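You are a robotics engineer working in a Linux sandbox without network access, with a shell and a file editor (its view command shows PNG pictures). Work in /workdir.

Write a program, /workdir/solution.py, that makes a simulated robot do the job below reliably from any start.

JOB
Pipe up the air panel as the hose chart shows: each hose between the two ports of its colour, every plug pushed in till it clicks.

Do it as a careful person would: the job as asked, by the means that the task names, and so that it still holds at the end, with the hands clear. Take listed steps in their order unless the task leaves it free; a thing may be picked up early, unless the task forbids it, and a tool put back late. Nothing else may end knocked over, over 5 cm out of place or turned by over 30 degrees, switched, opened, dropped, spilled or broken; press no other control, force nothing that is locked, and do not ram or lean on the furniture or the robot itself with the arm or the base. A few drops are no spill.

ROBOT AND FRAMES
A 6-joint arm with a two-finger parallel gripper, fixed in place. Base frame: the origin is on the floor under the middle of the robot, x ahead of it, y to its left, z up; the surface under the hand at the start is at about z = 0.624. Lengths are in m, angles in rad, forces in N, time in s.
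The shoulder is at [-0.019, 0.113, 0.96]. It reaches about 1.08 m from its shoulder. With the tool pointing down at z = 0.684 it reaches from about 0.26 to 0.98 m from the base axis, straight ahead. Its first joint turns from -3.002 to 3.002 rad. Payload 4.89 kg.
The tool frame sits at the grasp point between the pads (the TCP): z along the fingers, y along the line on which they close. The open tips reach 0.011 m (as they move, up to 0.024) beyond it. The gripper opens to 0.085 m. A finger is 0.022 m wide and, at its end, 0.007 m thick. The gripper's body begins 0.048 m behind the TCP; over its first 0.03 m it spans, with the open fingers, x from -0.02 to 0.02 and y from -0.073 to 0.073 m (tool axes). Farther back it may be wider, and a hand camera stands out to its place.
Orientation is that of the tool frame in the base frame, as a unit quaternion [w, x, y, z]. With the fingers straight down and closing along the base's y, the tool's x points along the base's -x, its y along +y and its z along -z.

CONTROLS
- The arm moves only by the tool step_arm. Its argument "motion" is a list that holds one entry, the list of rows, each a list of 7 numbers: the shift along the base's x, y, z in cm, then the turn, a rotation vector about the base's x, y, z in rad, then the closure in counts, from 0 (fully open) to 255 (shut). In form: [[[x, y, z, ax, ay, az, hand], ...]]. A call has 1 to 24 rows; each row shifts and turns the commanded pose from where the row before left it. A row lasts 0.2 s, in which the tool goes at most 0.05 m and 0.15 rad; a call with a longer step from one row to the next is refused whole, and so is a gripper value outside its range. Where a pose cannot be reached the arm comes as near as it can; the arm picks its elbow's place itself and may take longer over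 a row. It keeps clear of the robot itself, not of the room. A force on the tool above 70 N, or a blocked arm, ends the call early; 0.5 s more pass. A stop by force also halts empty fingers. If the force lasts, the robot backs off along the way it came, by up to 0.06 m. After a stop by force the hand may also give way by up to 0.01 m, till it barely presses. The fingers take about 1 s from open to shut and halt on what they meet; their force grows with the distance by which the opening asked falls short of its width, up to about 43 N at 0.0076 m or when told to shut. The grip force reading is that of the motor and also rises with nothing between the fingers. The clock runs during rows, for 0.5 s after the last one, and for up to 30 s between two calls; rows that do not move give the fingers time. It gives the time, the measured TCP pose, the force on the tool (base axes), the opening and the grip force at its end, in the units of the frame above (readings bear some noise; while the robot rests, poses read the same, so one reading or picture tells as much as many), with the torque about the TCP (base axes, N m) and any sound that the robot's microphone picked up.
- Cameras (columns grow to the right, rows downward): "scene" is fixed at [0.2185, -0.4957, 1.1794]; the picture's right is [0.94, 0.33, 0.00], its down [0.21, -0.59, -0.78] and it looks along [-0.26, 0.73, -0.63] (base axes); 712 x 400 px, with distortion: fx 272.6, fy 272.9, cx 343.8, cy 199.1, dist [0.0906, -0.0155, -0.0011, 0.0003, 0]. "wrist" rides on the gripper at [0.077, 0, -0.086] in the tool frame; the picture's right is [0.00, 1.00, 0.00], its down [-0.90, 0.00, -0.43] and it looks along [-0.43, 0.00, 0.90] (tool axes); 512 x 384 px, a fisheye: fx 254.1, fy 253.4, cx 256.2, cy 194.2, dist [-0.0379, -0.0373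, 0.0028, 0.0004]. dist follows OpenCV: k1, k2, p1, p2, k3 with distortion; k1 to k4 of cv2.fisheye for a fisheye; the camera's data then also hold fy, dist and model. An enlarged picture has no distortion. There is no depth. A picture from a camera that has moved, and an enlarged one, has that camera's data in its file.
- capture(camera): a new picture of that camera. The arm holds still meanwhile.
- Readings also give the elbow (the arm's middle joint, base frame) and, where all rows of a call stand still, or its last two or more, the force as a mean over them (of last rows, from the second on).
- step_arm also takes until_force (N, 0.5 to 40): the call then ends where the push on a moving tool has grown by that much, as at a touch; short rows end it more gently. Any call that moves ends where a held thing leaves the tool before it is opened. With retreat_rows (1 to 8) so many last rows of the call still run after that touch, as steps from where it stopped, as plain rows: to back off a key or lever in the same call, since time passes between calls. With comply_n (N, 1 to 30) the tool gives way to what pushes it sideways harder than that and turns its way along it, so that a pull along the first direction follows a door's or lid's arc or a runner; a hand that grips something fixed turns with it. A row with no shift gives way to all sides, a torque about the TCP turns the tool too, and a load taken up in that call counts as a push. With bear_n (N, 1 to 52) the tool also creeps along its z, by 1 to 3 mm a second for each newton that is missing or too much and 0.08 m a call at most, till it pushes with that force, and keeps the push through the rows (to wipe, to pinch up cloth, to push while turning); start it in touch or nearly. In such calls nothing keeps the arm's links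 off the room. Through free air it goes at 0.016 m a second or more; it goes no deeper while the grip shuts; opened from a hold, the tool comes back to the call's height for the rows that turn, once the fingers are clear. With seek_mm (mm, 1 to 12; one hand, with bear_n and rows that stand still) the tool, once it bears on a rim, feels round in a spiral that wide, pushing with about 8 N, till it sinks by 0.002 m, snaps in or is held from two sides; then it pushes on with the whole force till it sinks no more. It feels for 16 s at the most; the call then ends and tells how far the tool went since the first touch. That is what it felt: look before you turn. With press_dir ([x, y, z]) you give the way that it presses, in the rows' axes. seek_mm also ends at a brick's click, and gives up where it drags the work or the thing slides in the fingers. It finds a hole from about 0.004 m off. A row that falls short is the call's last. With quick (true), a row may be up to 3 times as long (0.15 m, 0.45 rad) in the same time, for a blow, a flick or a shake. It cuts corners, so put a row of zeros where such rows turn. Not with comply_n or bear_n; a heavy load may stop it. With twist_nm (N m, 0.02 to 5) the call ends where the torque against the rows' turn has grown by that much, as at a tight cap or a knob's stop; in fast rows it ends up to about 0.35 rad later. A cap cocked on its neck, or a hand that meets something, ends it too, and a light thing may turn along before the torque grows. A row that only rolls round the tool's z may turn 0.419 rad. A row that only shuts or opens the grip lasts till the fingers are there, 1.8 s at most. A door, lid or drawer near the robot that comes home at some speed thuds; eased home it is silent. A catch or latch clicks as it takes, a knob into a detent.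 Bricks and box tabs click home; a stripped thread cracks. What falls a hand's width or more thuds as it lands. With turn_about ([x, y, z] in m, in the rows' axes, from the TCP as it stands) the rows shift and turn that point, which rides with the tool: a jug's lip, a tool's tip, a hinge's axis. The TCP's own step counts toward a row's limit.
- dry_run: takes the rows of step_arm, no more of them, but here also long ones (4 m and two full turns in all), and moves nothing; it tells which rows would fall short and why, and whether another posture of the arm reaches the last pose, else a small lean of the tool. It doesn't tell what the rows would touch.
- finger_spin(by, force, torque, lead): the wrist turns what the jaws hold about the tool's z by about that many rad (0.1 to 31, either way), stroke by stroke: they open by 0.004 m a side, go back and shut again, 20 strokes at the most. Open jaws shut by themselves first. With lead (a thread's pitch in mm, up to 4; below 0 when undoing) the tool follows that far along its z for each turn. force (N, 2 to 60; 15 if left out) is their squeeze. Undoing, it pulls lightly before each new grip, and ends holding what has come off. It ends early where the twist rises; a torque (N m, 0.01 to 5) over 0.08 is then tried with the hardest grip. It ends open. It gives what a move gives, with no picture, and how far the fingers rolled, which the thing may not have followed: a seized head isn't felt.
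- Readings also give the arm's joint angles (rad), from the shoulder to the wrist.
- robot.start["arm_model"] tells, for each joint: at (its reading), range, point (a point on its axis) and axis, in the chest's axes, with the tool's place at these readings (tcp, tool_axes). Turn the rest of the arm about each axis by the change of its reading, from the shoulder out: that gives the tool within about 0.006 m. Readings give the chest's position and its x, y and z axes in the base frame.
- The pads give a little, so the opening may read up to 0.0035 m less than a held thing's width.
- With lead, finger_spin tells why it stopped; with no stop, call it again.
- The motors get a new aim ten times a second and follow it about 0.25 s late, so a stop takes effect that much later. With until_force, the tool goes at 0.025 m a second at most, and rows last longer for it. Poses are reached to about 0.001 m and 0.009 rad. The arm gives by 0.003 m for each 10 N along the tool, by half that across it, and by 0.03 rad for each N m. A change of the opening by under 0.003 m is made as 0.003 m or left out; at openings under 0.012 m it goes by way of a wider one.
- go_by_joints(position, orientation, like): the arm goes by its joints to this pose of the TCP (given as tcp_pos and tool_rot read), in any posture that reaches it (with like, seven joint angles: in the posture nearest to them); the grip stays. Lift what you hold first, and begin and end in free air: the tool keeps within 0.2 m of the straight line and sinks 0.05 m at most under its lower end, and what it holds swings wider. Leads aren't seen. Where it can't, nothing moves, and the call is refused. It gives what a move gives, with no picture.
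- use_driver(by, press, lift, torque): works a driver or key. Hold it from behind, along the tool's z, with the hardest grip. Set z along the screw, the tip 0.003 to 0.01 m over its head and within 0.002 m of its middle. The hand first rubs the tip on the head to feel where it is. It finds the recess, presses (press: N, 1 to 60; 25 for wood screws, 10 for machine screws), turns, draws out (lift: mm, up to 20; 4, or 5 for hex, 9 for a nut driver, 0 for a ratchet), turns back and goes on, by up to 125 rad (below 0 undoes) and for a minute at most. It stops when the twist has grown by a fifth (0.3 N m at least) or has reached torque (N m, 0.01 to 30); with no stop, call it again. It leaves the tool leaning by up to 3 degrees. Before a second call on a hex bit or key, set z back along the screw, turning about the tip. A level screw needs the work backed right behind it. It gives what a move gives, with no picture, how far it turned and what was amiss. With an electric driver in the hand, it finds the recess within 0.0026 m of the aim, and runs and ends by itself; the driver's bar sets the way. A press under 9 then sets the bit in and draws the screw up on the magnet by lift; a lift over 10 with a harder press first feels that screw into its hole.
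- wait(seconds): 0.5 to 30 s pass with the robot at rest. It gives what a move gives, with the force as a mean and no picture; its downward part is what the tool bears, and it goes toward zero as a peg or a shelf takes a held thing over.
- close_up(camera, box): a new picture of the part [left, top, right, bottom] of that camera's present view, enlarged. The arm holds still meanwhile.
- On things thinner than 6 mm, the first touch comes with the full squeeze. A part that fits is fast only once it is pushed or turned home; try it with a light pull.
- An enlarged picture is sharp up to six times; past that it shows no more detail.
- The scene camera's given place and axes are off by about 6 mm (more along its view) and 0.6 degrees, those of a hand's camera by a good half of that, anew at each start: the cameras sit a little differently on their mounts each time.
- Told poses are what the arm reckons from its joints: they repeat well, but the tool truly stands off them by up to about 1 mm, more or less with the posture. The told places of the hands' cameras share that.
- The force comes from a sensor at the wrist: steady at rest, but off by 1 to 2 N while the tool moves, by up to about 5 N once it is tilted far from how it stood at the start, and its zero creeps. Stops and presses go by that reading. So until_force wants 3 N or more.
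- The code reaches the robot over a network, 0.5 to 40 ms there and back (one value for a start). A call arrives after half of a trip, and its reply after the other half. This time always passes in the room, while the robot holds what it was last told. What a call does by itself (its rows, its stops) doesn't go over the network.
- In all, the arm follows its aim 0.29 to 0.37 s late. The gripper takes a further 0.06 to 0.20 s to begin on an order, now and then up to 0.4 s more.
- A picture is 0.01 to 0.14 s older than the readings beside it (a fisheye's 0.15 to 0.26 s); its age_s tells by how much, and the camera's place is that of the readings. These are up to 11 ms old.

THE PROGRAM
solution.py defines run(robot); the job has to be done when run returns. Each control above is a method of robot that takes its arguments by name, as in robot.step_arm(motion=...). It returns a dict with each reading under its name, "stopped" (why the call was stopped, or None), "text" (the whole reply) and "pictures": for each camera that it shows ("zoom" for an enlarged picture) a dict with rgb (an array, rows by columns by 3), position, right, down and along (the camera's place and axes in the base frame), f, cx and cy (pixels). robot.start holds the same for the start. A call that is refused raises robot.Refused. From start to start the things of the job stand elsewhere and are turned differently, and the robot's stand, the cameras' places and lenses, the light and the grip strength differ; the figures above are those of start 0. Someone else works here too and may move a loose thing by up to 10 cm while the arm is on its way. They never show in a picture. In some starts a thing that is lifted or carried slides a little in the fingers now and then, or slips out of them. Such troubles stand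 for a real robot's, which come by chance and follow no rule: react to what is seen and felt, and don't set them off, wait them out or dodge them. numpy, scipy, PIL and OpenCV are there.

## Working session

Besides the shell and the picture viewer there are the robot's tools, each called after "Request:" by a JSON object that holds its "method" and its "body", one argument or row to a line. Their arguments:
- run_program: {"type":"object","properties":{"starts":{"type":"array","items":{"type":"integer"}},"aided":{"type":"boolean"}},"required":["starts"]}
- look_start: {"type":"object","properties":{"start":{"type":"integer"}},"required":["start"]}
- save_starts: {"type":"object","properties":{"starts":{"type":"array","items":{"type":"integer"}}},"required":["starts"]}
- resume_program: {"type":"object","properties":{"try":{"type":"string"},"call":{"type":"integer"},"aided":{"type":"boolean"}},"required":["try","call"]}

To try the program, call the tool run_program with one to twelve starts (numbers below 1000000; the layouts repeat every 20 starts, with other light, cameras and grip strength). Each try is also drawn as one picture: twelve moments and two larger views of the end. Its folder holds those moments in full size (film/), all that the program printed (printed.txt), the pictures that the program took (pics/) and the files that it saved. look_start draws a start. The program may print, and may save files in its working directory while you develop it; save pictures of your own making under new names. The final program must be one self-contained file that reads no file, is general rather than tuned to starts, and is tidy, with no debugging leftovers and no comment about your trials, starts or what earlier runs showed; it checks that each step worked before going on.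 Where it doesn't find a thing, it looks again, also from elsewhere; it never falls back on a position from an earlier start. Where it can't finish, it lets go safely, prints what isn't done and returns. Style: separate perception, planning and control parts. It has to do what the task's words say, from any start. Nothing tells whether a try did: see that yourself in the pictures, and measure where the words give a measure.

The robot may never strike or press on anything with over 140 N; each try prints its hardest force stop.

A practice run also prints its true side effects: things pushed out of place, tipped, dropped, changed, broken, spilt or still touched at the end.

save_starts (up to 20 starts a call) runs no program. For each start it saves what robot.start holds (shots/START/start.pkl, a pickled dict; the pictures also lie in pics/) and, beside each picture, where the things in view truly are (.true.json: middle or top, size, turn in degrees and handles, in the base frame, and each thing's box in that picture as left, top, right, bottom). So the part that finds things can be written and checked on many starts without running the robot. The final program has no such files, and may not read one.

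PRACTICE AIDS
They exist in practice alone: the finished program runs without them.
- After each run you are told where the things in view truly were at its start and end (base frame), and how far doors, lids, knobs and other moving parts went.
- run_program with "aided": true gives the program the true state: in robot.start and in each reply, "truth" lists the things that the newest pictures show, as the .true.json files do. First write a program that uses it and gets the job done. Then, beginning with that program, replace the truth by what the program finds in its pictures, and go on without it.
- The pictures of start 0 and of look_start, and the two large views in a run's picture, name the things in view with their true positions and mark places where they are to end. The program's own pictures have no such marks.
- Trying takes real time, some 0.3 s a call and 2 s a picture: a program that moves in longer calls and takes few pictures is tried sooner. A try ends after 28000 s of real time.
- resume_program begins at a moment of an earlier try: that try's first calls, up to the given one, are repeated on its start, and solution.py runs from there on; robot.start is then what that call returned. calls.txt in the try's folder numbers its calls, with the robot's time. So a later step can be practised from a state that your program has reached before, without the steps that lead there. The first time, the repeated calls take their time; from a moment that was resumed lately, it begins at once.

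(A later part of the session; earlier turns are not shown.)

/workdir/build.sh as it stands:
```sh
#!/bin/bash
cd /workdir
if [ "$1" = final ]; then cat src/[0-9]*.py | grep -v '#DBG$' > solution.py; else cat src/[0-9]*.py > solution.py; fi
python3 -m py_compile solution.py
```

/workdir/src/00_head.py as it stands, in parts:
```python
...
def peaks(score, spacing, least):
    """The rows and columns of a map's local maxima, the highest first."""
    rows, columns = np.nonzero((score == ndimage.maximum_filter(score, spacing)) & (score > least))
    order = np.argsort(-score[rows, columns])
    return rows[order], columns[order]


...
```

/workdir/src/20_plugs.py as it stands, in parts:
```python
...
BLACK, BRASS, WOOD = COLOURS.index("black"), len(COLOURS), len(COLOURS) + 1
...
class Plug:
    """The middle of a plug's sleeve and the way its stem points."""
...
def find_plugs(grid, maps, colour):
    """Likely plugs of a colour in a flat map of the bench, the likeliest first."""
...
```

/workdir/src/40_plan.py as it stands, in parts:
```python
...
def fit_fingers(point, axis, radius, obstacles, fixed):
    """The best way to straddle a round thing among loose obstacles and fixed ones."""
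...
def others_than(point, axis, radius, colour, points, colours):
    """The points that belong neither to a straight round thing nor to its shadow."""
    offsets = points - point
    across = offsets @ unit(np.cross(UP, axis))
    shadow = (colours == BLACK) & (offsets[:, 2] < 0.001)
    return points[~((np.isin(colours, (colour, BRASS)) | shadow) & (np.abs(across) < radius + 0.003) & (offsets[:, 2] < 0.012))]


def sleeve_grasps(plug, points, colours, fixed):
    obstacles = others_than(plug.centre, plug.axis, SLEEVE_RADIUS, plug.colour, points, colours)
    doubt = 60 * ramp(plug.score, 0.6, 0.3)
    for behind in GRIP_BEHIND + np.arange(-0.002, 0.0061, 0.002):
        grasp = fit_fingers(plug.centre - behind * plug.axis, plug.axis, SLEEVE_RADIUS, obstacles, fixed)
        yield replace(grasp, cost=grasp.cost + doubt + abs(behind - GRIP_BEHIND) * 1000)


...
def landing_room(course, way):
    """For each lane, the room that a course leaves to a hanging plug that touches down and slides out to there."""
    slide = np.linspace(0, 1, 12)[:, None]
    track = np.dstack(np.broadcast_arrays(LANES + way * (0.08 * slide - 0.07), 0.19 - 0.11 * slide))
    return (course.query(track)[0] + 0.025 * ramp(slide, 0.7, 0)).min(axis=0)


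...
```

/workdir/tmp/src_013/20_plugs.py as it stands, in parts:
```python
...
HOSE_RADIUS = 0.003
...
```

Request:
{"method": "run_program", "body": {
  "starts": [23,26,28,29,32,33,34,35,36,37,38,39]
}}

```text
start 23: the program crashed; ended at 50 s after 42 calls; force stops 0; side effects: none; picture: runs/014_start23/film.png
truly, at the start (base frame, m): yellow hose middle [0.201, 0.594, 0.62]; yellow plug middle [0.213, 0.726, 0.623], turned -11.0 degrees; yellow plug middle [0.275, 0.714, 0.623], turned -11.0 degrees; blue hose middle [0.239, 0.511, 0.62]; blue plug middle [0.271, 0.644, 0.623], turned -27.0 degrees; blue plug middle [0.328, 0.615, 0.623], turned -27.0 degrees; green hose middle [0.352, 0.45, 0.622]; green plug middle [0.413, 0.576, 0.623], turned -39.0 degrees; green plug middle [0.455, 0.532, 0.623], turned -35.0 degrees; black hose middle [0.396, 0.39, 0.622]; black plug middle [0.482, 0.491, 0.623], turned -57.0 degrees; black plug middle [0.528, 0.444, 0.623], turned -56.0 degrees; red hose middle [0.493, 0.258, 0.62]; red plug middle [0.531, 0.39, 0.623], turned -29.0 degrees; red plug middle [0.587, 0.358, 0.623], turned -29.0 degrees; orange hose middle [0.621, 0.232, 0.62]
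truly, at the end (base frame, m): yellow hose middle [0.201, 0.594, 0.62]; yellow plug middle [0.213, 0.726, 0.623], turned -11.0 degrees; yellow plug middle [0.275, 0.714, 0.623], turned -11.0 degrees; blue hose middle [0.239, 0.511, 0.62]; blue plug middle [0.271, 0.644, 0.623], turned -27.0 degrees; blue plug middle [0.328, 0.615, 0.623], turned -27.0 degrees; green hose middle [0.352, 0.45, 0.622]; green plug middle [0.413, 0.576, 0.623], turned -39.0 degrees; green plug middle [0.455, 0.532, 0.623], turned -35.0 degrees; black hose middle [0.396, 0.39, 0.622]; black plug middle [0.482, 0.491, 0.623], turned -57.0 degrees; black plug middle [0.528, 0.444, 0.623], turned -56.0 degrees; red hose middle [0.493, 0.258, 0.62]; red plug middle [0.531, 0.39, 0.623], turned -29.0 degrees; red plug middle [0.587, 0.358, 0.623], turned -29.0 degrees; orange hose middle [0.621, 0.232, 0.62]
Traceback (most recent call last):
  File "solution.py", line 1249, in run
    job.pipe_up()
    ~~~~~~~~~~~^^
  File "solution.py", line 1222, in pipe_up
    if not self.make(move, hoses):
           ~~~~~~~~~^^^^^^^^^^^^^
  File "solution.py", line 1174, in make
    plug, points, colours = self.close_look(move.plug)
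                            ~~~~~~~~~~~~~~~^^^^^^^^^^^
  File "solution.py", line 1041, in close_look
    return plug, *solid_points(middle, views, maps, panel)
                  ~~~~~~~~~~~~^^^^^^^^^^^^^^^^^^^^^^^^^^^^
  File "solution.py", line 449, in solid_points
    layer = plane_grid(np.array([*centre[:2], panel.bench_z]), panel.right, -panel.inward, 0.085, 0.085, VOXEL)
                                                                                                         ^^^^^
NameError: name 'VOXEL' is not defined

start 26: the program crashed; ended at 50 s after 42 calls; force stops 0; side effects: none; picture: runs/014_start26/film.png
truly, at the start (base frame, m): yellow hose middle [0.256, 0.495, 0.621]; yellow plug middle [0.338, 0.605, 0.624], turned -50.0 degrees; yellow plug middle [0.379, 0.556, 0.624], turned -50.0 degrees; blue hose middle [0.339, 0.274, 0.621]; blue plug middle [0.399, 0.404, 0.624], turned -40.0 degrees; blue plug middle [0.474, 0.322, 0.624], turned -56.0 degrees; green hose middle [0.43, 0.298, 0.622]; green plug middle [0.466, 0.431, 0.624], turned -30.0 degrees; green plug middle [0.534, 0.392, 0.624], turned -34.0 degrees; black hose middle [0.487, 0.256, 0.624]; black plug middle [0.59, 0.338, 0.625], turned 142.0 degrees; black plug middle [0.567, 0.367, 0.624], turned 133.0 degrees; red hose middle [0.541, 0.173, 0.621]; red plug middle [0.656, 0.231, 0.624], turned -79.0 degrees; red plug middle [0.674, 0.205, 0.624], turned -65.0 degrees; orange hose middle [0.731, -0.009, 0.621]
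truly, at the end (base frame, m): yellow hose middle [0.256, 0.495, 0.621]; yellow plug middle [0.338, 0.605, 0.624], turned -50.0 degrees; yellow plug middle [0.379, 0.556, 0.624], turned -50.0 degrees; blue hose middle [0.339, 0.274, 0.621]; blue plug middle [0.399, 0.404, 0.624], turned -40.0 degrees; blue plug middle [0.474, 0.322, 0.624], turned -56.0 degrees; green hose middle [0.43, 0.298, 0.622]; green plug middle [0.466, 0.431, 0.624], turned -30.0 degrees; green plug middle [0.534, 0.392, 0.624], turned -34.0 degrees; black hose middle [0.487, 0.256, 0.624]; black plug middle [0.59, 0.338, 0.625], turned 142.0 degrees; black plug middle [0.567, 0.367, 0.624], turned 133.0 degrees; red hose middle [0.541, 0.173, 0.621]; red plug middle [0.656, 0.231, 0.624], turned -79.0 degrees; red plug middle [0.674, 0.205, 0.624], turned -65.0 degrees; orange hose middle [0.731, -0.009, 0.621]
Traceback (most recent call last):
  File "solution.py", line 1249, in run
    job.pipe_up()
    ~~~~~~~~~~~^^
  File "solution.py", line 1222, in pipe_up
    if not self.make(move, hoses):
           ~~~~~~~~~^^^^^^^^^^^^^
  File "solution.py", line 1174, in make
    plug, points, colours = self.close_look(move.plug)
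                            ~~~~~~~~~~~~~~~^^^^^^^^^^^
  File "solution.py", line 1041, in close_look
    return plug, *solid_points(middle, views, maps, panel)
                  ~~~~~~~~~~~~^^^^^^^^^^^^^^^^^^^^^^^^^^^^
  File "solution.py", line 449, in solid_points
    layer = plane_grid(np.array([*centre[:2], panel.bench_z]), panel.right, -panel.inward, 0.085, 0.085, VOXEL)
                                                                                                         ^^^^^
NameError: name 'VOXEL' is not defined

start 28: the program crashed; ended at 48 s after 42 calls; force stops 0; side effects: none; picture: runs/014_start28/film.png
truly, at the start (base frame, m): yellow hose middle [0.139, 0.565, 0.621]; yellow plug middle [0.249, 0.647, 0.624], turned -67.0 degrees; yellow plug middle [0.274, 0.588, 0.624], turned -67.0 degrees; blue hose middle [0.219, 0.46, 0.621]; blue plug middle [0.309, 0.563, 0.624], turned -55.0 degrees; blue plug middle [0.346, 0.511, 0.624], turned -55.0 degrees; green hose middle [0.344, 0.344, 0.623]; green plug middle [0.412, 0.466, 0.624], turned -41.0 degrees; green plug middle [0.447, 0.427, 0.624], turned -36.0 degrees; black hose middle [0.407, 0.304, 0.623]; black plug middle [0.495, 0.404, 0.624], turned -55.0 degrees; black plug middle [0.536, 0.359, 0.624], turned -55.0 degrees; red hose middle [0.499, 0.184, 0.621]; red plug middle [0.574, 0.299, 0.624], turned -47.0 degrees; red plug middle [0.618, 0.252, 0.624], turned -47.0 degrees; orange hose middle [0.627, 0.086, 0.621]
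truly, at the end (base frame, m): yellow hose middle [0.139, 0.565, 0.621]; yellow plug middle [0.249, 0.647, 0.624], turned -67.0 degrees; yellow plug middle [0.274, 0.588, 0.624], turned -67.0 degrees; blue hose middle [0.219, 0.46, 0.621]; blue plug middle [0.309, 0.563, 0.624], turned -55.0 degrees; blue plug middle [0.346, 0.511, 0.624], turned -55.0 degrees; green hose middle [0.344, 0.344, 0.623]; green plug middle [0.412, 0.466, 0.624], turned -41.0 degrees; green plug middle [0.447, 0.427, 0.624], turned -36.0 degrees; black hose middle [0.407, 0.304, 0.623]; black plug middle [0.495, 0.404, 0.624], turned -55.0 degrees; black plug middle [0.536, 0.359, 0.624], turned -55.0 degrees; red hose middle [0.499, 0.184, 0.621]; red plug middle [0.574, 0.299, 0.624], turned -47.0 degrees; red plug middle [0.618, 0.252, 0.624], turned -47.0 degrees; orange hose middle [0.627, 0.086, 0.621]
Traceback (most recent call last):
  File "solution.py", line 1249, in run
    job.pipe_up()
    ~~~~~~~~~~~^^
  File "solution.py", line 1222, in pipe_up
    if not self.make(move, hoses):
           ~~~~~~~~~^^^^^^^^^^^^^
  File "solution.py", line 1174, in make
    plug, points, colours = self.close_look(move.plug)
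                            ~~~~~~~~~~~~~~~^^^^^^^^^^^
  File "solution.py", line 1041, in close_look
    return plug, *solid_points(middle, views, maps, panel)
                  ~~~~~~~~~~~~^^^^^^^^^^^^^^^^^^^^^^^^^^^^
  File "solution.py", line 449, in solid_points
    layer = plane_grid(np.array([*centre[:2], panel.bench_z]), panel.right, -panel.inward, 0.085, 0.085, VOXEL)
                                                                                                         ^^^^^
NameError: name 'VOXEL' is not defined

start 29: the program crashed; ended at 53 s after 42 calls; force stops 0; side effects: none; picture: runs/014_start29/film.png
truly, at the start (base frame, m): yellow hose middle [0.182, 0.559, 0.621]; yellow plug middle [0.23, 0.688, 0.622], turned -32.0 degrees; yellow plug middle [0.279, 0.653, 0.622], turned -33.0 degrees; blue hose middle [0.23, 0.605, 0.619]; blue plug middle [0.287, 0.735, 0.622], turned -35.0 degrees; blue plug middle [0.326, 0.692, 0.622], turned -30.0 degrees; green hose middle [0.26, 0.566, 0.622]; green plug middle [0.381, 0.62, 0.622], turned -78.0 degrees; green plug middle [0.391, 0.596, 0.622], turned -66.0 degrees; black hose middle [0.44, 0.383, 0.622]; black plug middle [0.459, 0.522, 0.622], turned -18.0 degrees; black plug middle [0.498, 0.499, 0.622], turned -13.0 degrees; red hose middle [0.49, 0.343, 0.622]; red plug middle [0.554, 0.459, 0.622], turned -42.0 degrees; red plug middle [0.581, 0.441, 0.622], turned -30.0 degrees; orange hose middle [0.512, 0.316, 0.623]
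truly, at the end (base frame, m): yellow hose middle [0.182, 0.559, 0.621]; yellow plug middle [0.23, 0.688, 0.622], turned -32.0 degrees; yellow plug middle [0.279, 0.653, 0.622], turned -33.0 degrees; blue hose middle [0.23, 0.605, 0.619]; blue plug middle [0.287, 0.735, 0.622], turned -35.0 degrees; blue plug middle [0.326, 0.692, 0.622], turned -30.0 degrees; green hose middle [0.26, 0.566, 0.622]; green plug middle [0.381, 0.62, 0.622], turned -78.0 degrees; green plug middle [0.391, 0.596, 0.622], turned -66.0 degrees; black hose middle [0.44, 0.383, 0.622]; black plug middle [0.459, 0.522, 0.622], turned -18.0 degrees; black plug middle [0.498, 0.499, 0.622], turned -13.0 degrees; red hose middle [0.49, 0.343, 0.622]; red plug middle [0.554, 0.459, 0.622], turned -42.0 degrees; red plug middle [0.581, 0.441, 0.622], turned -30.0 degrees; orange hose middle [0.512, 0.316, 0.623]
Traceback (most recent call last):
  File "solution.py", line 1249, in run
    job.pipe_up()
    ~~~~~~~~~~~^^
  File "solution.py", line 1222, in pipe_up
    if not self.make(move, hoses):
           ~~~~~~~~~^^^^^^^^^^^^^
  File "solution.py", line 1174, in make
    plug, points, colours = self.close_look(move.plug)
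                            ~~~~~~~~~~~~~~~^^^^^^^^^^^
  File "solution.py", line 1041, in close_look
    return plug, *solid_points(middle, views, maps, panel)
                  ~~~~~~~~~~~~^^^^^^^^^^^^^^^^^^^^^^^^^^^^
  File "solution.py", line 449, in solid_points
    layer = plane_grid(np.array([*centre[:2], panel.bench_z]), panel.right, -panel.inward, 0.085, 0.085, VOXEL)
                                                                                                         ^^^^^
NameError: name 'VOXEL' is not defined

start 32: the program crashed; ended at 51 s after 42 calls; force stops 0; side effects: none; picture: runs/014_start32/film.png
truly, at the start (base frame, m): yellow hose middle [0.234, 0.712, 0.629]; yellow plug middle [0.303, 0.831, 0.632], turned -44.0 degrees; yellow plug middle [0.349, 0.787, 0.632], turned -44.0 degrees; blue hose middle [0.366, 0.572, 0.629]; blue plug middle [0.39, 0.707, 0.632], turned -24.0 degrees; blue plug middle [0.448, 0.681, 0.632], turned -24.0 degrees; green hose middle [0.462, 0.539, 0.629]; green plug middle [0.508, 0.665, 0.632], turned -35.0 degrees; green plug middle [0.559, 0.638, 0.632], turned -32.0 degrees; black hose middle [0.492, 0.438, 0.631]; black plug middle [0.584, 0.533, 0.632], turned 142.0 degrees; black plug middle [0.61, 0.484, 0.634], turned 102.0 degrees; red hose middle [0.636, 0.342, 0.631]; red plug middle [0.669, 0.473, 0.632], turned -26.0 degrees; red plug middle [0.701, 0.457, 0.632], turned -16.0 degrees; orange hose middle [0.673, 0.278, 0.631]
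truly, at the end (base frame, m): yellow hose middle [0.234, 0.712, 0.629]; yellow plug middle [0.303, 0.831, 0.632], turned -44.0 degrees; yellow plug middle [0.349, 0.787, 0.632], turned -44.0 degrees; blue hose middle [0.366, 0.572, 0.629]; blue plug middle [0.39, 0.707, 0.632], turned -24.0 degrees; blue plug middle [0.448, 0.681, 0.632], turned -24.0 degrees; green hose middle [0.462, 0.539, 0.629]; green plug middle [0.508, 0.665, 0.632], turned -35.0 degrees; green plug middle [0.559, 0.638, 0.632], turned -32.0 degrees; black hose middle [0.492, 0.438, 0.631]; black plug middle [0.584, 0.533, 0.632], turned 142.0 degrees; black plug middle [0.61, 0.484, 0.634], turned 102.0 degrees; red hose middle [0.636, 0.342, 0.631]; red plug middle [0.669, 0.473, 0.632], turned -26.0 degrees; red plug middle [0.701, 0.457, 0.632], turned -16.0 degrees; orange hose middle [0.673, 0.278, 0.631]
Traceback (most recent call last):
  File "solution.py", line 1249, in run
    job.pipe_up()
    ~~~~~~~~~~~^^
  File "solution.py", line 1222, in pipe_up
    if not self.make(move, hoses):
           ~~~~~~~~~^^^^^^^^^^^^^
  File "solution.py", line 1174, in make
    plug, points, colours = self.close_look(move.plug)
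                            ~~~~~~~~~~~~~~~^^^^^^^^^^^
  File "solution.py", line 1041, in close_look
    return plug, *solid_points(middle, views, maps, panel)
                  ~~~~~~~~~~~~^^^^^^^^^^^^^^^^^^^^^^^^^^^^
  File "solution.py", line 449, in solid_points
    layer = plane_grid(np.array([*centre[:2], panel.bench_z]), panel.right, -panel.inward, 0.085, 0.085, VOXEL)
                                                                                                         ^^^^^
NameError: name 'VOXEL' is not defined

start 33: the program crashed; ended at 50 s after 42 calls; force stops 0; side effects: none; picture: runs/014_start33/film.png
truly, at the start (base frame, m): yellow hose middle [0.231, 0.704, 0.625]; yellow plug middle [0.333, 0.796, 0.628], turned -61.0 degrees; yellow plug middle [0.364, 0.74, 0.628], turned -61.0 degrees; blue hose middle [0.395, 0.592, 0.625]; blue plug middle [0.445, 0.72, 0.628], turned -35.0 degrees; blue plug middle [0.497, 0.683, 0.628], turned -35.0 degrees; green hose middle [0.465, 0.454, 0.625]; green plug middle [0.498, 0.587, 0.628], turned -27.0 degrees; green plug middle [0.555, 0.558, 0.628], turned -27.0 degrees; black hose middle [0.549, 0.41, 0.625]; black plug middle [0.611, 0.533, 0.628], turned -40.0 degrees; black plug middle [0.66, 0.491, 0.628], turned -40.0 degrees; red hose middle [0.605, 0.27, 0.625]; red plug middle [0.649, 0.387, 0.628], turned -19.0 degrees; red plug middle [0.71, 0.366, 0.628], turned -19.0 degrees; orange hose middle [0.623, 0.177, 0.625]
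truly, at the end (base frame, m): yellow hose middle [0.231, 0.704, 0.625]; yellow plug middle [0.333, 0.796, 0.628], turned -61.0 degrees; yellow plug middle [0.364, 0.74, 0.628], turned -61.0 degrees; blue hose middle [0.395, 0.592, 0.625]; blue plug middle [0.445, 0.72, 0.628], turned -35.0 degrees; blue plug middle [0.497, 0.683, 0.628], turned -35.0 degrees; green hose middle [0.465, 0.454, 0.625]; green plug middle [0.498, 0.587, 0.628], turned -27.0 degrees; green plug middle [0.555, 0.558, 0.628], turned -27.0 degrees; black hose middle [0.549, 0.41, 0.625]; black plug middle [0.611, 0.533, 0.628], turned -40.0 degrees; black plug middle [0.66, 0.491, 0.628], turned -40.0 degrees; red hose middle [0.605, 0.27, 0.625]; red plug middle [0.649, 0.387, 0.628], turned -19.0 degrees; red plug middle [0.71, 0.366, 0.628], turned -19.0 degrees; orange hose middle [0.623, 0.177, 0.625]
Traceback (most recent call last):
  File "solution.py", line 1249, in run
    job.pipe_up()
    ~~~~~~~~~~~^^
  File "solution.py", line 1222, in pipe_up
    if not self.make(move, hoses):
           ~~~~~~~~~^^^^^^^^^^^^^
  File "solution.py", line 1174, in make
    plug, points, colours = self.close_look(move.plug)
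                            ~~~~~~~~~~~~~~~^^^^^^^^^^^
  File "solution.py", line 1041, in close_look
    return plug, *solid_points(middle, views, maps, panel)
                  ~~~~~~~~~~~~^^^^^^^^^^^^^^^^^^^^^^^^^^^^
  File "solution.py", line 449, in solid_points
    layer = plane_grid(np.array([*centre[:2], panel.bench_z]), panel.right, -panel.inward, 0.085, 0.085, VOXEL)
                                                                                                         ^^^^^
NameError: name 'VOXEL' is not defined

start 34: the program crashed; ended at 49 s after 42 calls; force stops 0; side effects: none; picture: runs/014_start34/film.png
truly, at the start (base frame, m): yellow hose middle [0.223, 0.496, 0.627]; yellow plug middle [0.322, 0.591, 0.63], turned -60.0 degrees; yellow plug middle [0.355, 0.536, 0.63], turned -60.0 degrees; blue hose middle [0.322, 0.391, 0.627]; blue plug middle [0.394, 0.507, 0.63], turned -45.0 degrees; blue plug middle [0.439, 0.462, 0.63], turned -45.0 degrees; green hose middle [0.405, 0.291, 0.628]; green plug middle [0.481, 0.405, 0.63], turned -45.0 degrees; green plug middle [0.518, 0.365, 0.63], turned -46.0 degrees; black hose middle [0.467, 0.246, 0.629]; black plug middle [0.583, 0.316, 0.63], turned -68.0 degrees; black plug middle [0.587, 0.294, 0.63], turned -55.0 degrees; red hose middle [0.592, 0.111, 0.63]; red plug middle [0.657, 0.229, 0.63], turned -43.0 degrees; red plug middle [0.705, 0.185, 0.63], turned -43.0 degrees; orange hose middle [0.539, 0.004, 0.627]
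truly, at the end (base frame, m): yellow hose middle [0.223, 0.496, 0.627]; yellow plug middle [0.322, 0.591, 0.63], turned -60.0 degrees; yellow plug middle [0.355, 0.536, 0.63], turned -60.0 degrees; blue hose middle [0.322, 0.391, 0.627]; blue plug middle [0.394, 0.507, 0.63], turned -45.0 degrees; blue plug middle [0.439, 0.462, 0.63], turned -45.0 degrees; green hose middle [0.405, 0.291, 0.628]; green plug middle [0.481, 0.405, 0.63], turned -45.0 degrees; green plug middle [0.518, 0.365, 0.63], turned -46.0 degrees; black hose middle [0.467, 0.246, 0.629]; black plug middle [0.583, 0.316, 0.63], turned -68.0 degrees; black plug middle [0.587, 0.294, 0.63], turned -55.0 degrees; red hose middle [0.592, 0.111, 0.63]; red plug middle [0.657, 0.229, 0.63], turned -43.0 degrees; red plug middle [0.705, 0.185, 0.63], turned -43.0 degrees; orange hose middle [0.539, 0.004, 0.627]
Traceback (most recent call last):
  File "solution.py", line 1249, in run
    job.pipe_up()
    ~~~~~~~~~~~^^
  File "solution.py", line 1222, in pipe_up
    if not self.make(move, hoses):
           ~~~~~~~~~^^^^^^^^^^^^^
  File "solution.py", line 1174, in make
    plug, points, colours = self.close_look(move.plug)
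                            ~~~~~~~~~~~~~~~^^^^^^^^^^^
  File "solution.py", line 1041, in close_look
    return plug, *solid_points(middle, views, maps, panel)
                  ~~~~~~~~~~~~^^^^^^^^^^^^^^^^^^^^^^^^^^^^
  File "solution.py", line 449, in solid_points
    layer = plane_grid(np.array([*centre[:2], panel.bench_z]), panel.right, -panel.inward, 0.085, 0.085, VOXEL)
                                                                                                         ^^^^^
NameError: name 'VOXEL' is not defined

start 35: the program crashed; ended at 51 s after 42 calls; force stops 0; side effects: none; picture: runs/014_start35/film.png
truly, at the start (base frame, m): yellow hose middle [0.371, 0.592, 0.626]; yellow plug middle [0.445, 0.707, 0.629], turned -46.0 degrees; yellow plug middle [0.49, 0.661, 0.629], turned -46.0 degrees; blue hose middle [0.419, 0.392, 0.627]; blue plug middle [0.519, 0.488, 0.629], turned -61.0 degrees; blue plug middle [0.56, 0.405, 0.629], turned -72.0 degrees; green hose middle [0.529, 0.385, 0.626]; green plug middle [0.593, 0.506, 0.629], turned -41.0 degrees; green plug middle [0.641, 0.464, 0.629], turned -41.0 degrees; black hose middle [0.565, 0.286, 0.626]; black plug middle [0.673, 0.37, 0.629], turned -65.0 degrees; black plug middle [0.7, 0.312, 0.629], turned -65.0 degrees; red hose middle [0.703, 0.156, 0.632]; red plug middle [0.748, 0.283, 0.629], turned -34.0 degrees; red plug middle [0.801, 0.249, 0.629], turned -36.0 degrees; orange hose middle [0.646, 0.137, 0.626]
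truly, at the end (base frame, m): yellow hose middle [0.371, 0.592, 0.626]; yellow plug middle [0.445, 0.707, 0.629], turned -46.0 degrees; yellow plug middle [0.49, 0.661, 0.629], turned -46.0 degrees; blue hose middle [0.419, 0.392, 0.627]; blue plug middle [0.519, 0.488, 0.629], turned -61.0 degrees; blue plug middle [0.56, 0.405, 0.629], turned -72.0 degrees; green hose middle [0.529, 0.385, 0.626]; green plug middle [0.593, 0.506, 0.629], turned -41.0 degrees; green plug middle [0.641, 0.464, 0.629], turned -41.0 degrees; black hose middle [0.565, 0.286, 0.626]; black plug middle [0.673, 0.37, 0.629], turned -65.0 degrees; black plug middle [0.7, 0.312, 0.629], turned -65.0 degrees; red hose middle [0.703, 0.156, 0.632]; red plug middle [0.748, 0.283, 0.629], turned -34.0 degrees; red plug middle [0.801, 0.249, 0.629], turned -36.0 degrees; orange hose middle [0.646, 0.137, 0.626]
Traceback (most recent call last):
  File "solution.py", line 1249, in run
    job.pipe_up()
    ~~~~~~~~~~~^^
  File "solution.py", line 1222, in pipe_up
    if not self.make(move, hoses):
           ~~~~~~~~~^^^^^^^^^^^^^
  File "solution.py", line 1174, in make
    plug, points, colours = self.close_look(move.plug)
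                            ~~~~~~~~~~~~~~~^^^^^^^^^^^
  File "solution.py", line 1041, in close_look
    return plug, *solid_points(middle, views, maps, panel)
                  ~~~~~~~~~~~~^^^^^^^^^^^^^^^^^^^^^^^^^^^^
  File "solution.py", line 449, in solid_points
    layer = plane_grid(np.array([*centre[:2], panel.bench_z]), panel.right, -panel.inward, 0.085, 0.085, VOXEL)
                                                                                                         ^^^^^
NameError: name 'VOXEL' is not defined

start 36: the program crashed; ended at 52 s after 42 calls; force stops 0; side effects: none; picture: runs/014_start36/film.png
truly, at the start (base frame, m): yellow hose middle [0.25, 0.417, 0.63]; yellow plug middle [0.358, 0.502, 0.633], turned -65.0 degrees; yellow plug middle [0.385, 0.444, 0.633], turned -65.0 degrees; blue hose middle [0.342, 0.37, 0.63]; blue plug middle [0.443, 0.465, 0.633], turned -63.0 degrees; blue plug middle [0.472, 0.408, 0.633], turned -63.0 degrees; green hose middle [0.424, 0.282, 0.63]; green plug middle [0.511, 0.389, 0.633], turned -53.0 degrees; green plug middle [0.55, 0.338, 0.633], turned -52.0 degrees; black hose middle [0.508, 0.211, 0.63]; black plug middle [0.606, 0.307, 0.633], turned -59.0 degrees; black plug middle [0.639, 0.252, 0.633], turned -59.0 degrees; red hose middle [0.565, 0.031, 0.63]; red plug middle [0.604, 0.154, 0.633], turned -34.0 degrees; red plug middle [0.663, 0.135, 0.633], turned -33.0 degrees; orange hose middle [0.609, -0.021, 0.633]
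truly, at the end (base frame, m): yellow hose middle [0.25, 0.417, 0.63]; yellow plug middle [0.358, 0.502, 0.633], turned -65.0 degrees; yellow plug middle [0.385, 0.444, 0.633], turned -65.0 degrees; blue hose middle [0.342, 0.37, 0.63]; blue plug middle [0.443, 0.465, 0.633], turned -63.0 degrees; blue plug middle [0.472, 0.408, 0.633], turned -63.0 degrees; green hose middle [0.424, 0.282, 0.63]; green plug middle [0.511, 0.389, 0.633], turned -53.0 degrees; green plug middle [0.55, 0.338, 0.633], turned -52.0 degrees; black hose middle [0.508, 0.211, 0.63]; black plug middle [0.606, 0.307, 0.633], turned -59.0 degrees; black plug middle [0.639, 0.252, 0.633], turned -59.0 degrees; red hose middle [0.565, 0.031, 0.63]; red plug middle [0.604, 0.154, 0.633], turned -34.0 degrees; red plug middle [0.663, 0.135, 0.633], turned -33.0 degrees; orange hose middle [0.609, -0.021, 0.633]
Traceback (most recent call last):
  File "solution.py", line 1249, in run
    job.pipe_up()
    ~~~~~~~~~~~^^
  File "solution.py", line 1222, in pipe_up
    if not self.make(move, hoses):
           ~~~~~~~~~^^^^^^^^^^^^^
  File "solution.py", line 1174, in make
    plug, points, colours = self.close_look(move.plug)
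                            ~~~~~~~~~~~~~~~^^^^^^^^^^^
  File "solution.py", line 1041, in close_look
    return plug, *solid_points(middle, views, maps, panel)
                  ~~~~~~~~~~~~^^^^^^^^^^^^^^^^^^^^^^^^^^^^
  File "solution.py", line 449, in solid_points
    layer = plane_grid(np.array([*centre[:2], panel.bench_z]), panel.right, -panel.inward, 0.085, 0.085, VOXEL)
                                                                                                         ^^^^^
NameError: name 'VOXEL' is not defined

start 37: the program crashed; ended at 47 s after 42 calls; force stops 0; side effects: none; picture: runs/014_start37/film.png
truly, at the start (base frame, m): yellow hose middle [0.21, 0.476, 0.632]; yellow plug middle [0.254, 0.605, 0.635], turned -31.0 degrees; yellow plug middle [0.309, 0.573, 0.635], turned -35.0 degrees; blue hose middle [0.324, 0.47, 0.632]; blue plug middle [0.408, 0.579, 0.635], turned -52.0 degrees; blue plug middle [0.447, 0.527, 0.635], turned -52.0 degrees; green hose middle [0.412, 0.326, 0.633]; green plug middle [0.448, 0.459, 0.635], turned -28.0 degrees; green plug middle [0.492, 0.432, 0.636], turned -21.0 degrees; black hose middle [0.462, 0.33, 0.634]; black plug middle [0.562, 0.422, 0.635], turned -59.0 degrees; black plug middle [0.59, 0.376, 0.635], turned -58.0 degrees; red hose middle [0.544, 0.162, 0.632]; red plug middle [0.585, 0.293, 0.635], turned -31.0 degrees; red plug middle [0.64, 0.26, 0.635], turned -31.0 degrees; orange hose middle [0.59, 0.036, 0.632]
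truly, at the end (base frame, m): yellow hose middle [0.21, 0.476, 0.632]; yellow plug middle [0.254, 0.605, 0.635], turned -31.0 degrees; yellow plug middle [0.309, 0.573, 0.635], turned -35.0 degrees; blue hose middle [0.324, 0.47, 0.632]; blue plug middle [0.408, 0.579, 0.635], turned -52.0 degrees; blue plug middle [0.447, 0.527, 0.635], turned -52.0 degrees; green hose middle [0.412, 0.326, 0.633]; green plug middle [0.448, 0.459, 0.635], turned -28.0 degrees; green plug middle [0.492, 0.432, 0.636], turned -21.0 degrees; black hose middle [0.462, 0.33, 0.634]; black plug middle [0.562, 0.422, 0.635], turned -59.0 degrees; black plug middle [0.59, 0.376, 0.635], turned -58.0 degrees; red hose middle [0.544, 0.162, 0.632]; red plug middle [0.585, 0.293, 0.635], turned -31.0 degrees; red plug middle [0.64, 0.26, 0.635], turned -31.0 degrees; orange hose middle [0.59, 0.036, 0.632]
Traceback (most recent call last):
  File "solution.py", line 1249, in run
    job.pipe_up()
    ~~~~~~~~~~~^^
  File "solution.py", line 1222, in pipe_up
    if not self.make(move, hoses):
           ~~~~~~~~~^^^^^^^^^^^^^
  File "solution.py", line 1174, in make
    plug, points, colours = self.close_look(move.plug)
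                            ~~~~~~~~~~~~~~~^^^^^^^^^^^
  File "solution.py", line 1041, in close_look
    return plug, *solid_points(middle, views, maps, panel)
                  ~~~~~~~~~~~~^^^^^^^^^^^^^^^^^^^^^^^^^^^^
  File "solution.py", line 449, in solid_points
    layer = plane_grid(np.array([*centre[:2], panel.bench_z]), panel.right, -panel.inward, 0.085, 0.085, VOXEL)
                                                                                                         ^^^^^
NameError: name 'VOXEL' is not defined

start 38: the program crashed; ended at 52 s after 42 calls; force stops 0; side effects: none; picture: runs/014_start38/film.png
truly, at the start (base frame, m): yellow hose middle [0.126, 0.631, 0.618]; yellow plug middle [0.231, 0.718, 0.621], turned -64.0 degrees; yellow plug middle [0.26, 0.661, 0.621], turned -64.0 degrees; blue hose middle [0.26, 0.48, 0.618]; blue plug middle [0.328, 0.599, 0.621], turned -44.0 degrees; blue plug middle [0.375, 0.555, 0.621], turned -43.0 degrees; green hose middle [0.398, 0.442, 0.618]; green plug middle [0.439, 0.573, 0.621], turned -31.0 degrees; green plug middle [0.494, 0.54, 0.621], turned -31.0 degrees; black hose middle [0.464, 0.389, 0.618]; black plug middle [0.527, 0.511, 0.621], turned -41.0 degrees; black plug middle [0.576, 0.47, 0.621], turned -41.0 degrees; red hose middle [0.559, 0.28, 0.618]; red plug middle [0.612, 0.405, 0.621], turned -36.0 degrees; red plug middle [0.665, 0.368, 0.621], turned -37.0 degrees; orange hose middle [0.594, 0.188, 0.618]
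truly, at the end (base frame, m): yellow hose middle [0.126, 0.631, 0.618]; yellow plug middle [0.231, 0.718, 0.621], turned -64.0 degrees; yellow plug middle [0.26, 0.661, 0.621], turned -64.0 degrees; blue hose middle [0.26, 0.48, 0.618]; blue plug middle [0.328, 0.599, 0.621], turned -44.0 degrees; blue plug middle [0.375, 0.555, 0.621], turned -43.0 degrees; green hose middle [0.398, 0.442, 0.618]; green plug middle [0.439, 0.573, 0.621], turned -31.0 degrees; green plug middle [0.494, 0.54, 0.621], turned -31.0 degrees; black hose middle [0.464, 0.389, 0.618]; black plug middle [0.527, 0.511, 0.621], turned -41.0 degrees; black plug middle [0.576, 0.47, 0.621], turned -41.0 degrees; red hose middle [0.559, 0.28, 0.618]; red plug middle [0.612, 0.405, 0.621], turned -36.0 degrees; red plug middle [0.665, 0.368, 0.621], turned -37.0 degrees; orange hose middle [0.594, 0.188, 0.618]
Traceback (most recent call last):
  File "solution.py", line 1249, in run
    job.pipe_up()
    ~~~~~~~~~~~^^
  File "solution.py", line 1222, in pipe_up
    if not self.make(move, hoses):
           ~~~~~~~~~^^^^^^^^^^^^^
  File "solution.py", line 1174, in make
    plug, points, colours = self.close_look(move.plug)
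                            ~~~~~~~~~~~~~~~^^^^^^^^^^^
  File "solution.py", line 1041, in close_look
    return plug, *solid_points(middle, views, maps, panel)
                  ~~~~~~~~~~~~^^^^^^^^^^^^^^^^^^^^^^^^^^^^
  File "solution.py", line 449, in solid_points
    layer = plane_grid(np.array([*centre[:2], panel.bench_z]), panel.right, -panel.inward, 0.085, 0.085, VOXEL)
                                                                                                         ^^^^^
NameError: name 'VOXEL' is not defined

start 39: the program crashed; ended at 49 s after 42 calls; force stops 0; side effects: none; picture: runs/014_start39/film.png
truly, at the start (base frame, m): yellow hose middle [0.085, 0.588, 0.629]; yellow plug middle [0.197, 0.667, 0.632], turned -68.0 degrees; yellow plug middle [0.22, 0.611, 0.632], turned -66.0 degrees; blue hose middle [0.205, 0.546, 0.629]; blue plug middle [0.301, 0.643, 0.632], turned -56.0 degrees; blue plug middle [0.334, 0.59, 0.632], turned -58.0 degrees; green hose middle [0.329, 0.446, 0.629]; green plug middle [0.413, 0.554, 0.632], turned -51.0 degrees; green plug middle [0.453, 0.504, 0.632], turned -51.0 degrees; black hose middle [0.419, 0.383, 0.629]; black plug middle [0.505, 0.49, 0.632], turned -52.0 degrees; black plug middle [0.544, 0.439, 0.632], turned -52.0 degrees; red hose middle [0.548, 0.32, 0.629]; red plug middle [0.606, 0.444, 0.632], turned -39.0 degrees; red plug middle [0.656, 0.404, 0.632], turned -39.0 degrees; orange hose middle [0.552, 0.191, 0.629]
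truly, at the end (base frame, m): yellow hose middle [0.085, 0.588, 0.629]; yellow plug middle [0.197, 0.667, 0.632], turned -68.0 degrees; yellow plug middle [0.22, 0.611, 0.632], turned -66.0 degrees; blue hose middle [0.205, 0.546, 0.629]; blue plug middle [0.301, 0.643, 0.632], turned -56.0 degrees; blue plug middle [0.334, 0.59, 0.632], turned -58.0 degrees; green hose middle [0.329, 0.446, 0.629]; green plug middle [0.413, 0.554, 0.632], turned -51.0 degrees; green plug middle [0.453, 0.504, 0.632], turned -51.0 degrees; black hose middle [0.419, 0.383, 0.629]; black plug middle [0.505, 0.49, 0.632], turned -52.0 degrees; black plug middle [0.544, 0.439, 0.632], turned -52.0 degrees; red hose middle [0.548, 0.32, 0.629]; red plug middle [0.606, 0.444, 0.632], turned -39.0 degrees; red plug middle [0.656, 0.404, 0.632], turned -39.0 degrees; orange hose middle [0.552, 0.191, 0.629]
Traceback (most recent call last):
  File "solution.py", line 1249, in run
    job.pipe_up()
    ~~~~~~~~~~~^^
  File "solution.py", line 1222, in pipe_up
    if not self.make(move, hoses):
           ~~~~~~~~~^^^^^^^^^^^^^
  File "solution.py", line 1174, in make
    plug, points, colours = self.close_look(move.plug)
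                            ~~~~~~~~~~~~~~~^^^^^^^^^^^
  File "solution.py", line 1041, in close_look
    return plug, *solid_points(middle, views, maps, panel)
                  ~~~~~~~~~~~~^^^^^^^^^^^^^^^^^^^^^^^^^^^^
  File "solution.py", line 449, in solid_points
    layer = plane_grid(np.array([*centre[:2], panel.bench_z]), panel.right, -panel.inward, 0.085, 0.085, VOXEL)
                                                                                                         ^^^^^
NameError: name 'VOXEL' is not defined
```

```bash
cd /workdir; sed -i 's/0.085, 0.085, VOXEL)/0.085, 0.085, 0.001)/' src/20_plugs.py
cat > tmp/names.py <<'E'
import dis,builtins,ast,re
src=open('/workdir/solution.py').read(); g={'__name__':'x'}; code=compile(src,'s','exec'); exec(code,g)
used=set()
def walk(c):
    for i in dis.get_instructions(c):
        if i.opname in('LOAD_GLOBAL','LOAD_NAME'):
            used.add(i.argval)
            if i.opname=='LOAD_GLOBAL' and i.argval not in g and not hasattr(builtins,i.argval): print('UNDEFINED',i.argval,c.co_name)
    for k in c.co_consts:
        if hasattr(k,'co_code'): walk(k)
walk(code)
print('unused',[k for k in g if k not in used and not k.startswith('__') and k!='run'])
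for cls,pat in (('Arm',r'\barm\.(\w+)'),('Panel',r'\bpanel\.(\w+)'),('Job',r'\bjob\.(\w+)')):
    body=ast.get_source_segment(src,[n for n in ast.parse(src).body if getattr(n,'name','')==cls][0])
    have=set(dir(g[cls]))|set(re.findall(r'self\.(\w+) = ',body))|set(getattr(g[cls],'__annotations__',{}))
    bad=(set(re.findall(pat,src))|set(re.findall(r'self\.(\w+)',body)))-have
    if bad: print('NO ATTR',cls,bad)
for n,l in enumerate(src.split('\n')):
    if len(l)>120 and '#DBG' not in l: print('LONG',n+1,l)
E
echo 'python3 tmp/names.py' >> build.sh; ./build.sh final; grep -h "row score\|fit \|chart" runs/014_*/log.txt | cut -c1-120 | paste - - - | cut -c1-190
```

```text
unused []
LONG 378     return [Plug(colour, grid[cell], np.cos(best_angle[cell]) * column_way + np.sin(best_angle[cell]) * row_way, best[cell])
LONG 431         found += [plug for plug in find_plugs(grid, blend, expected.colour) if np.linalg.norm(plug.centre - centre) < 0.03]
LONG 609     return points[~((np.isin(colours, (colour, BRASS)) | shadow) & (np.abs(across) < radius + 0.003) & (offsets[:, 2] < 0.012))]
LONG 633         grasp = fit_fingers(point, axis, HOSE_RADIUS, others_than(point, axis, HOSE_RADIUS, plug.colour, points, colours), fixed)
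LONG 694     """A hose's plugs by the leg of its loop that they end, 0 for the left and 1 for the right, even if the legs cross."""
LONG 740         self.landing_room = {(key, way): landing_room(course, way) for key, course in self.courses.items() for way in (-1, 1)}
LONG 1001         self.seated = {port: colour for port, colour in self.seated.items() if sits_in(port, colour, views, maps, panel)}
LONG 1087         """Pushes the plug on till it clicks or resists, more firmly once it is in the bore; gives how far it went in."""
row score 11.34184823441022 50	fit [7, 5, 4, 5, 4, 5, 5, 5, 3, 5] rms mm 0.19 [ 1.8  1.  -3.2 10.1 -3.9 -1.8] bench 0.6161	chart votes {'bk oe be bk oe yw be yw rd gn rd gn ': 76}
row score 10.221042442586072 73	fit [7, 5, 4, 5, 5, 5, 5, 5, 4, 5] rms mm 0.18 [-0.3  0.2 -2.5  3.   0.   2.1] bench 0.6178	chart votes {'bk oe be bk oe yw be yw rd gn rd gn ': 71}
row score 11.232304659269156 57	fit [7, 5, 4, 5, 4, 5, 5, 5, 3, 5] rms mm 0.21 [-1.  -0.5  2.2  9.1 -0.9  3.7] bench 0.6169	chart votes {'bk oe be bk oe yw be yw rd gn rd gn ': 90}
row score 11.330910171873311 65	fit [7, 5, 4, 5, 5, 5, 5, 5, 4, 5] rms mm 0.14 [ 1.   3.1  3.4  0.6  0.5 -4. ] bench 0.6143	chart votes {'bk oe be bk oe yw be yw rd gn rd gn ': 89}
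row score 11.260706235912856 55	fit [7, 5, 4, 5, 5, 5, 6, 5, 4, 5] rms mm 0.25 [-5.3 -0.3 -1.9 -2.4  5.6 -1.7] bench 0.6250	chart votes {'bk oe be bk oe yw be yw rd gn rd gn ': 67}
row score 10.177446895703849 58	fit [7, 5, 4, 5, 5, 5, 5, 5, 3, 5] rms mm 0.30 [ 2.1  0.9 -3.7  2.3 14.2  1.7] bench 0.6206	chart votes {'bk oe be bk oe yw be yw rd gn rd gn ': 82}
row score 11.66917397629928 53	fit [7, 5, 4, 5, 5, 5, 5, 5, 4, 5] rms mm 0.30 [ 0.1 -2.7 -0.9  9.6 -0.8 -3.4] bench 0.6212	chart votes {'bk oe be bk oe yw be yw rd gn rd gn ': 77}
row score 10.606173294134017 56	fit [7, 5, 4, 5, 5, 5, 5, 5, 4, 5] rms mm 0.19 [-0.3  1.2  2.7  3.6  0.3  3.4] bench 0.6209	chart votes {'bk oe be bk oe yw be yw rd gn rd gn ': 71}
row score 11.652892561983478 48	fit [7, 5, 4, 5, 5, 5, 5, 5, 4, 5] rms mm 0.24 [ 0.1  1.   0.3 -6.4  1.   4.1] bench 0.6257	chart votes {'bk oe be bk oe yw be yw rd gn rd gn ': 73}
row score 11.535798742385717 78	fit [7, 5, 4, 5, 5, 5, 5, 5, 4, 5] rms mm 0.24 [-3.7  1.1  0.9  7.1 -6.9 -2.8] bench 0.6283	chart votes {'bk oe be bk oe yw be yw rd gn rd gn ': 73}
row score 11.611803637935946 41	fit [7, 5, 3, 5, 4, 5, 5, 5, 3, 5] rms mm 0.14 [ 2.   1.6 -5.1 -2.   6.4 -1.3] bench 0.6147	chart votes {'bk oe be bk oe yw be yw rd gn rd gn ': 84}
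row score 11.112261001666656 53	fit [7, 5, 4, 5, 5, 5, 6, 5, 4, 5] rms mm 0.15 [ 0.5 -3.   4.9 -2.9 -0.4 -1.4] bench 0.6254	chart votes {'bk oe be bk oe yw be yw rd gn rd gn ': 16}
```

```bash
cd /workdir; cat > tmp/ed.py <<'E'
def edit(f, *pairs):
    s=open('/workdir/src/'+f).read()
    for a,b in pairs:
        assert s.count(a)==1,(f,a,s.count(a))
        s=s.replace(a,b)
    open('/workdir/src/'+f,'w').write(s)
E
python3 - <<'E'
exec(open('/workdir/tmp/ed.py').read())
edit('20_plugs.py',
('''    return [Plug(colour, grid[cell], np.cos(best_angle[cell]) * column_way + np.sin(best_angle[cell]) * row_way, best[cell])
            for cell in zip(*peaks(best, 2 * int(0.008 / step) + 1, 0.3))][:4]
''','''    ways = np.cos(best_angle)[..., None] * column_way + np.sin(best_angle)[..., None] * row_way
    likeliest = list(zip(*peaks(best, 2 * int(0.008 / step) + 1, 0.3)))[:4]
    return [Plug(colour, grid[cell], ways[cell], best[cell]) for cell in likeliest]
'''),
('''        found += [plug for plug in find_plugs(grid, blend, expected.colour) if np''','''        found += [plug for plug in find_plugs(grid, blend, expected.colour)
                  if np'''))
edit('40_plan.py',
('''    return points[~((np.isin(colours, (colour, BRASS)) | shadow) & (np.abs(across) < radius + 0.003) & (offsets[:, 2] < 0.012))]
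''','''    within = (np.abs(across) < radius + 0.003) & (offsets[:, 2] < 0.012)
    return points[~((np.isin(colours, (colour, BRASS)) | shadow) & within)]
'''),
('''        grasp = fit_fingers(point, axis, HOSE_RADIUS, others_than(point, axis, HOSE_RADIUS, plug.colour, points, colours), fixed)
''','''        obstacles = others_than(point, axis, HOSE_RADIUS, plug.colour, points, colours)
        grasp = fit_fingers(point, axis, HOSE_RADIUS, obstacles, fixed)
'''),
('''"""A hose's plugs by the leg of its loop that they end, 0 for the left and 1 for the right, even if the legs cross."""''','''"""A hose's plugs by the leg of its loop that they end (0 left, 1 right), even if the legs cross."""'''),
('''{(key, way): landing_room(course, way) for key''','''{(key, way): landing_room(course, way)
                             for key'''),
('''def sleeve_grasps(plug, points, colours, fixed):
''','''def sleeve_grasps(plug, points, colours, fixed):
    """Grasps along a plug's sleeve, cheapest just behind its middle."""
'''))
edit('60_job.py',
('''self.seated.items() if sits_in''','''self.seated.items()
                       if sits_in'''),
('''"""Pushes the plug on till it clicks or resists, more firmly once it is in the bore; gives how far it went in."""''','''"""Pushes the plug till it clicks or resists, more firmly once it is in the bore; gives how far it went in."""'''))
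E
./build.sh final; ./build.sh
```

```text
unused []
unused []
```

Request:
{"method": "run_program", "body": {
  "starts": [29,39]
}}

```text
start 29: the program ran to its end; ended at 1275 s after 695 calls; force stops 0; side effects: none; picture: runs/015_start29/film.png
truly, at the start (base frame, m): yellow hose middle [0.182, 0.559, 0.621]; yellow plug middle [0.23, 0.688, 0.622], turned -32.0 degrees; yellow plug middle [0.279, 0.653, 0.622], turned -33.0 degrees; blue hose middle [0.23, 0.605, 0.619]; blue plug middle [0.287, 0.735, 0.622], turned -35.0 degrees; blue plug middle [0.326, 0.692, 0.622], turned -30.0 degrees; green hose middle [0.26, 0.566, 0.622]; green plug middle [0.381, 0.62, 0.622], turned -78.0 degrees; green plug middle [0.391, 0.596, 0.622], turned -66.0 degrees; black hose middle [0.44, 0.383, 0.622]; black plug middle [0.459, 0.522, 0.622], turned -18.0 degrees; black plug middle [0.498, 0.499, 0.622], turned -13.0 degrees; red hose middle [0.49, 0.343, 0.622]; red plug middle [0.554, 0.459, 0.622], turned -42.0 degrees; red plug middle [0.581, 0.441, 0.622], turned -30.0 degrees; orange hose middle [0.512, 0.316, 0.623]
truly, at the end (base frame, m): yellow hose middle [0.432, 0.498, 0.638]; yellow plug middle [0.47, 0.635, 0.66], turned -38.0 degrees; yellow plug middle [0.556, 0.567, 0.66], turned -39.0 degrees; blue hose middle [0.355, 0.576, 0.641]; blue plug middle [0.329, 0.746, 0.66], turned -37.0 degrees; blue plug middle [0.524, 0.592, 0.66], turned -40.0 degrees; green hose middle [0.588, 0.376, 0.64]; green plug middle [0.619, 0.517, 0.66], turned -38.0 degrees; green plug middle [0.72, 0.436, 0.66], turned -39.0 degrees; black hose middle [0.246, 0.648, 0.641]; black plug middle [0.266, 0.797, 0.66], turned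 -39.0 degrees; black plug middle [0.384, 0.703, 0.66], turned -39.0 degrees; red hose middle [0.551, 0.404, 0.639]; red plug middle [0.587, 0.542, 0.66], turned -38.0 degrees; red plug middle [0.673, 0.473, 0.66], turned -39.0 degrees; orange hose middle [0.29, 0.616, 0.64]
Done: every plug clicked into its port and is seen there.
rounds 16

start 39: the program ran to its end; ended at 1120 s after 624 calls; force stops 0; side effects: none; picture: runs/015_start39/film.png
truly, at the start (base frame, m): yellow hose middle [0.085, 0.588, 0.629]; yellow plug middle [0.197, 0.667, 0.632], turned -68.0 degrees; yellow plug middle [0.22, 0.611, 0.632], turned -66.0 degrees; blue hose middle [0.205, 0.546, 0.629]; blue plug middle [0.301, 0.643, 0.632], turned -56.0 degrees; blue plug middle [0.334, 0.59, 0.632], turned -58.0 degrees; green hose middle [0.329, 0.446, 0.629]; green plug middle [0.413, 0.554, 0.632], turned -51.0 degrees; green plug middle [0.453, 0.504, 0.632], turned -51.0 degrees; black hose middle [0.419, 0.383, 0.629]; black plug middle [0.505, 0.49, 0.632], turned -52.0 degrees; black plug middle [0.544, 0.439, 0.632], turned -52.0 degrees; red hose middle [0.548, 0.32, 0.629]; red plug middle [0.606, 0.444, 0.632], turned -39.0 degrees; red plug middle [0.656, 0.404, 0.632], turned -39.0 degrees; orange hose middle [0.552, 0.191, 0.629]
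truly, at the end (base frame, m): yellow hose middle [0.47, 0.443, 0.65]; yellow plug middle [0.513, 0.579, 0.67], turned -41.0 degrees; yellow plug middle [0.596, 0.507, 0.67], turned -41.0 degrees; blue hose middle [0.395, 0.524, 0.651]; blue plug middle [0.377, 0.696, 0.67], turned -39.0 degrees; blue plug middle [0.566, 0.533, 0.67], turned -42.0 degrees; green hose middle [0.62, 0.315, 0.65]; green plug middle [0.657, 0.454, 0.67], turned -40.0 degrees; green plug middle [0.755, 0.37, 0.67], turned -41.0 degrees; black hose middle [0.29, 0.6, 0.652]; black plug middle [0.316, 0.748, 0.67], turned -41.0 degrees; black plug middle [0.43, 0.651, 0.67], turned -41.0 degrees; red hose middle [0.583, 0.347, 0.649]; red plug middle [0.627, 0.481, 0.67], turned -40.0 degrees; red plug middle [0.71, 0.409, 0.67], turned -41.0 degrees; orange hose middle [0.332, 0.568, 0.649]
Done: every plug clicked into its port and is seen there.
rounds 14
```

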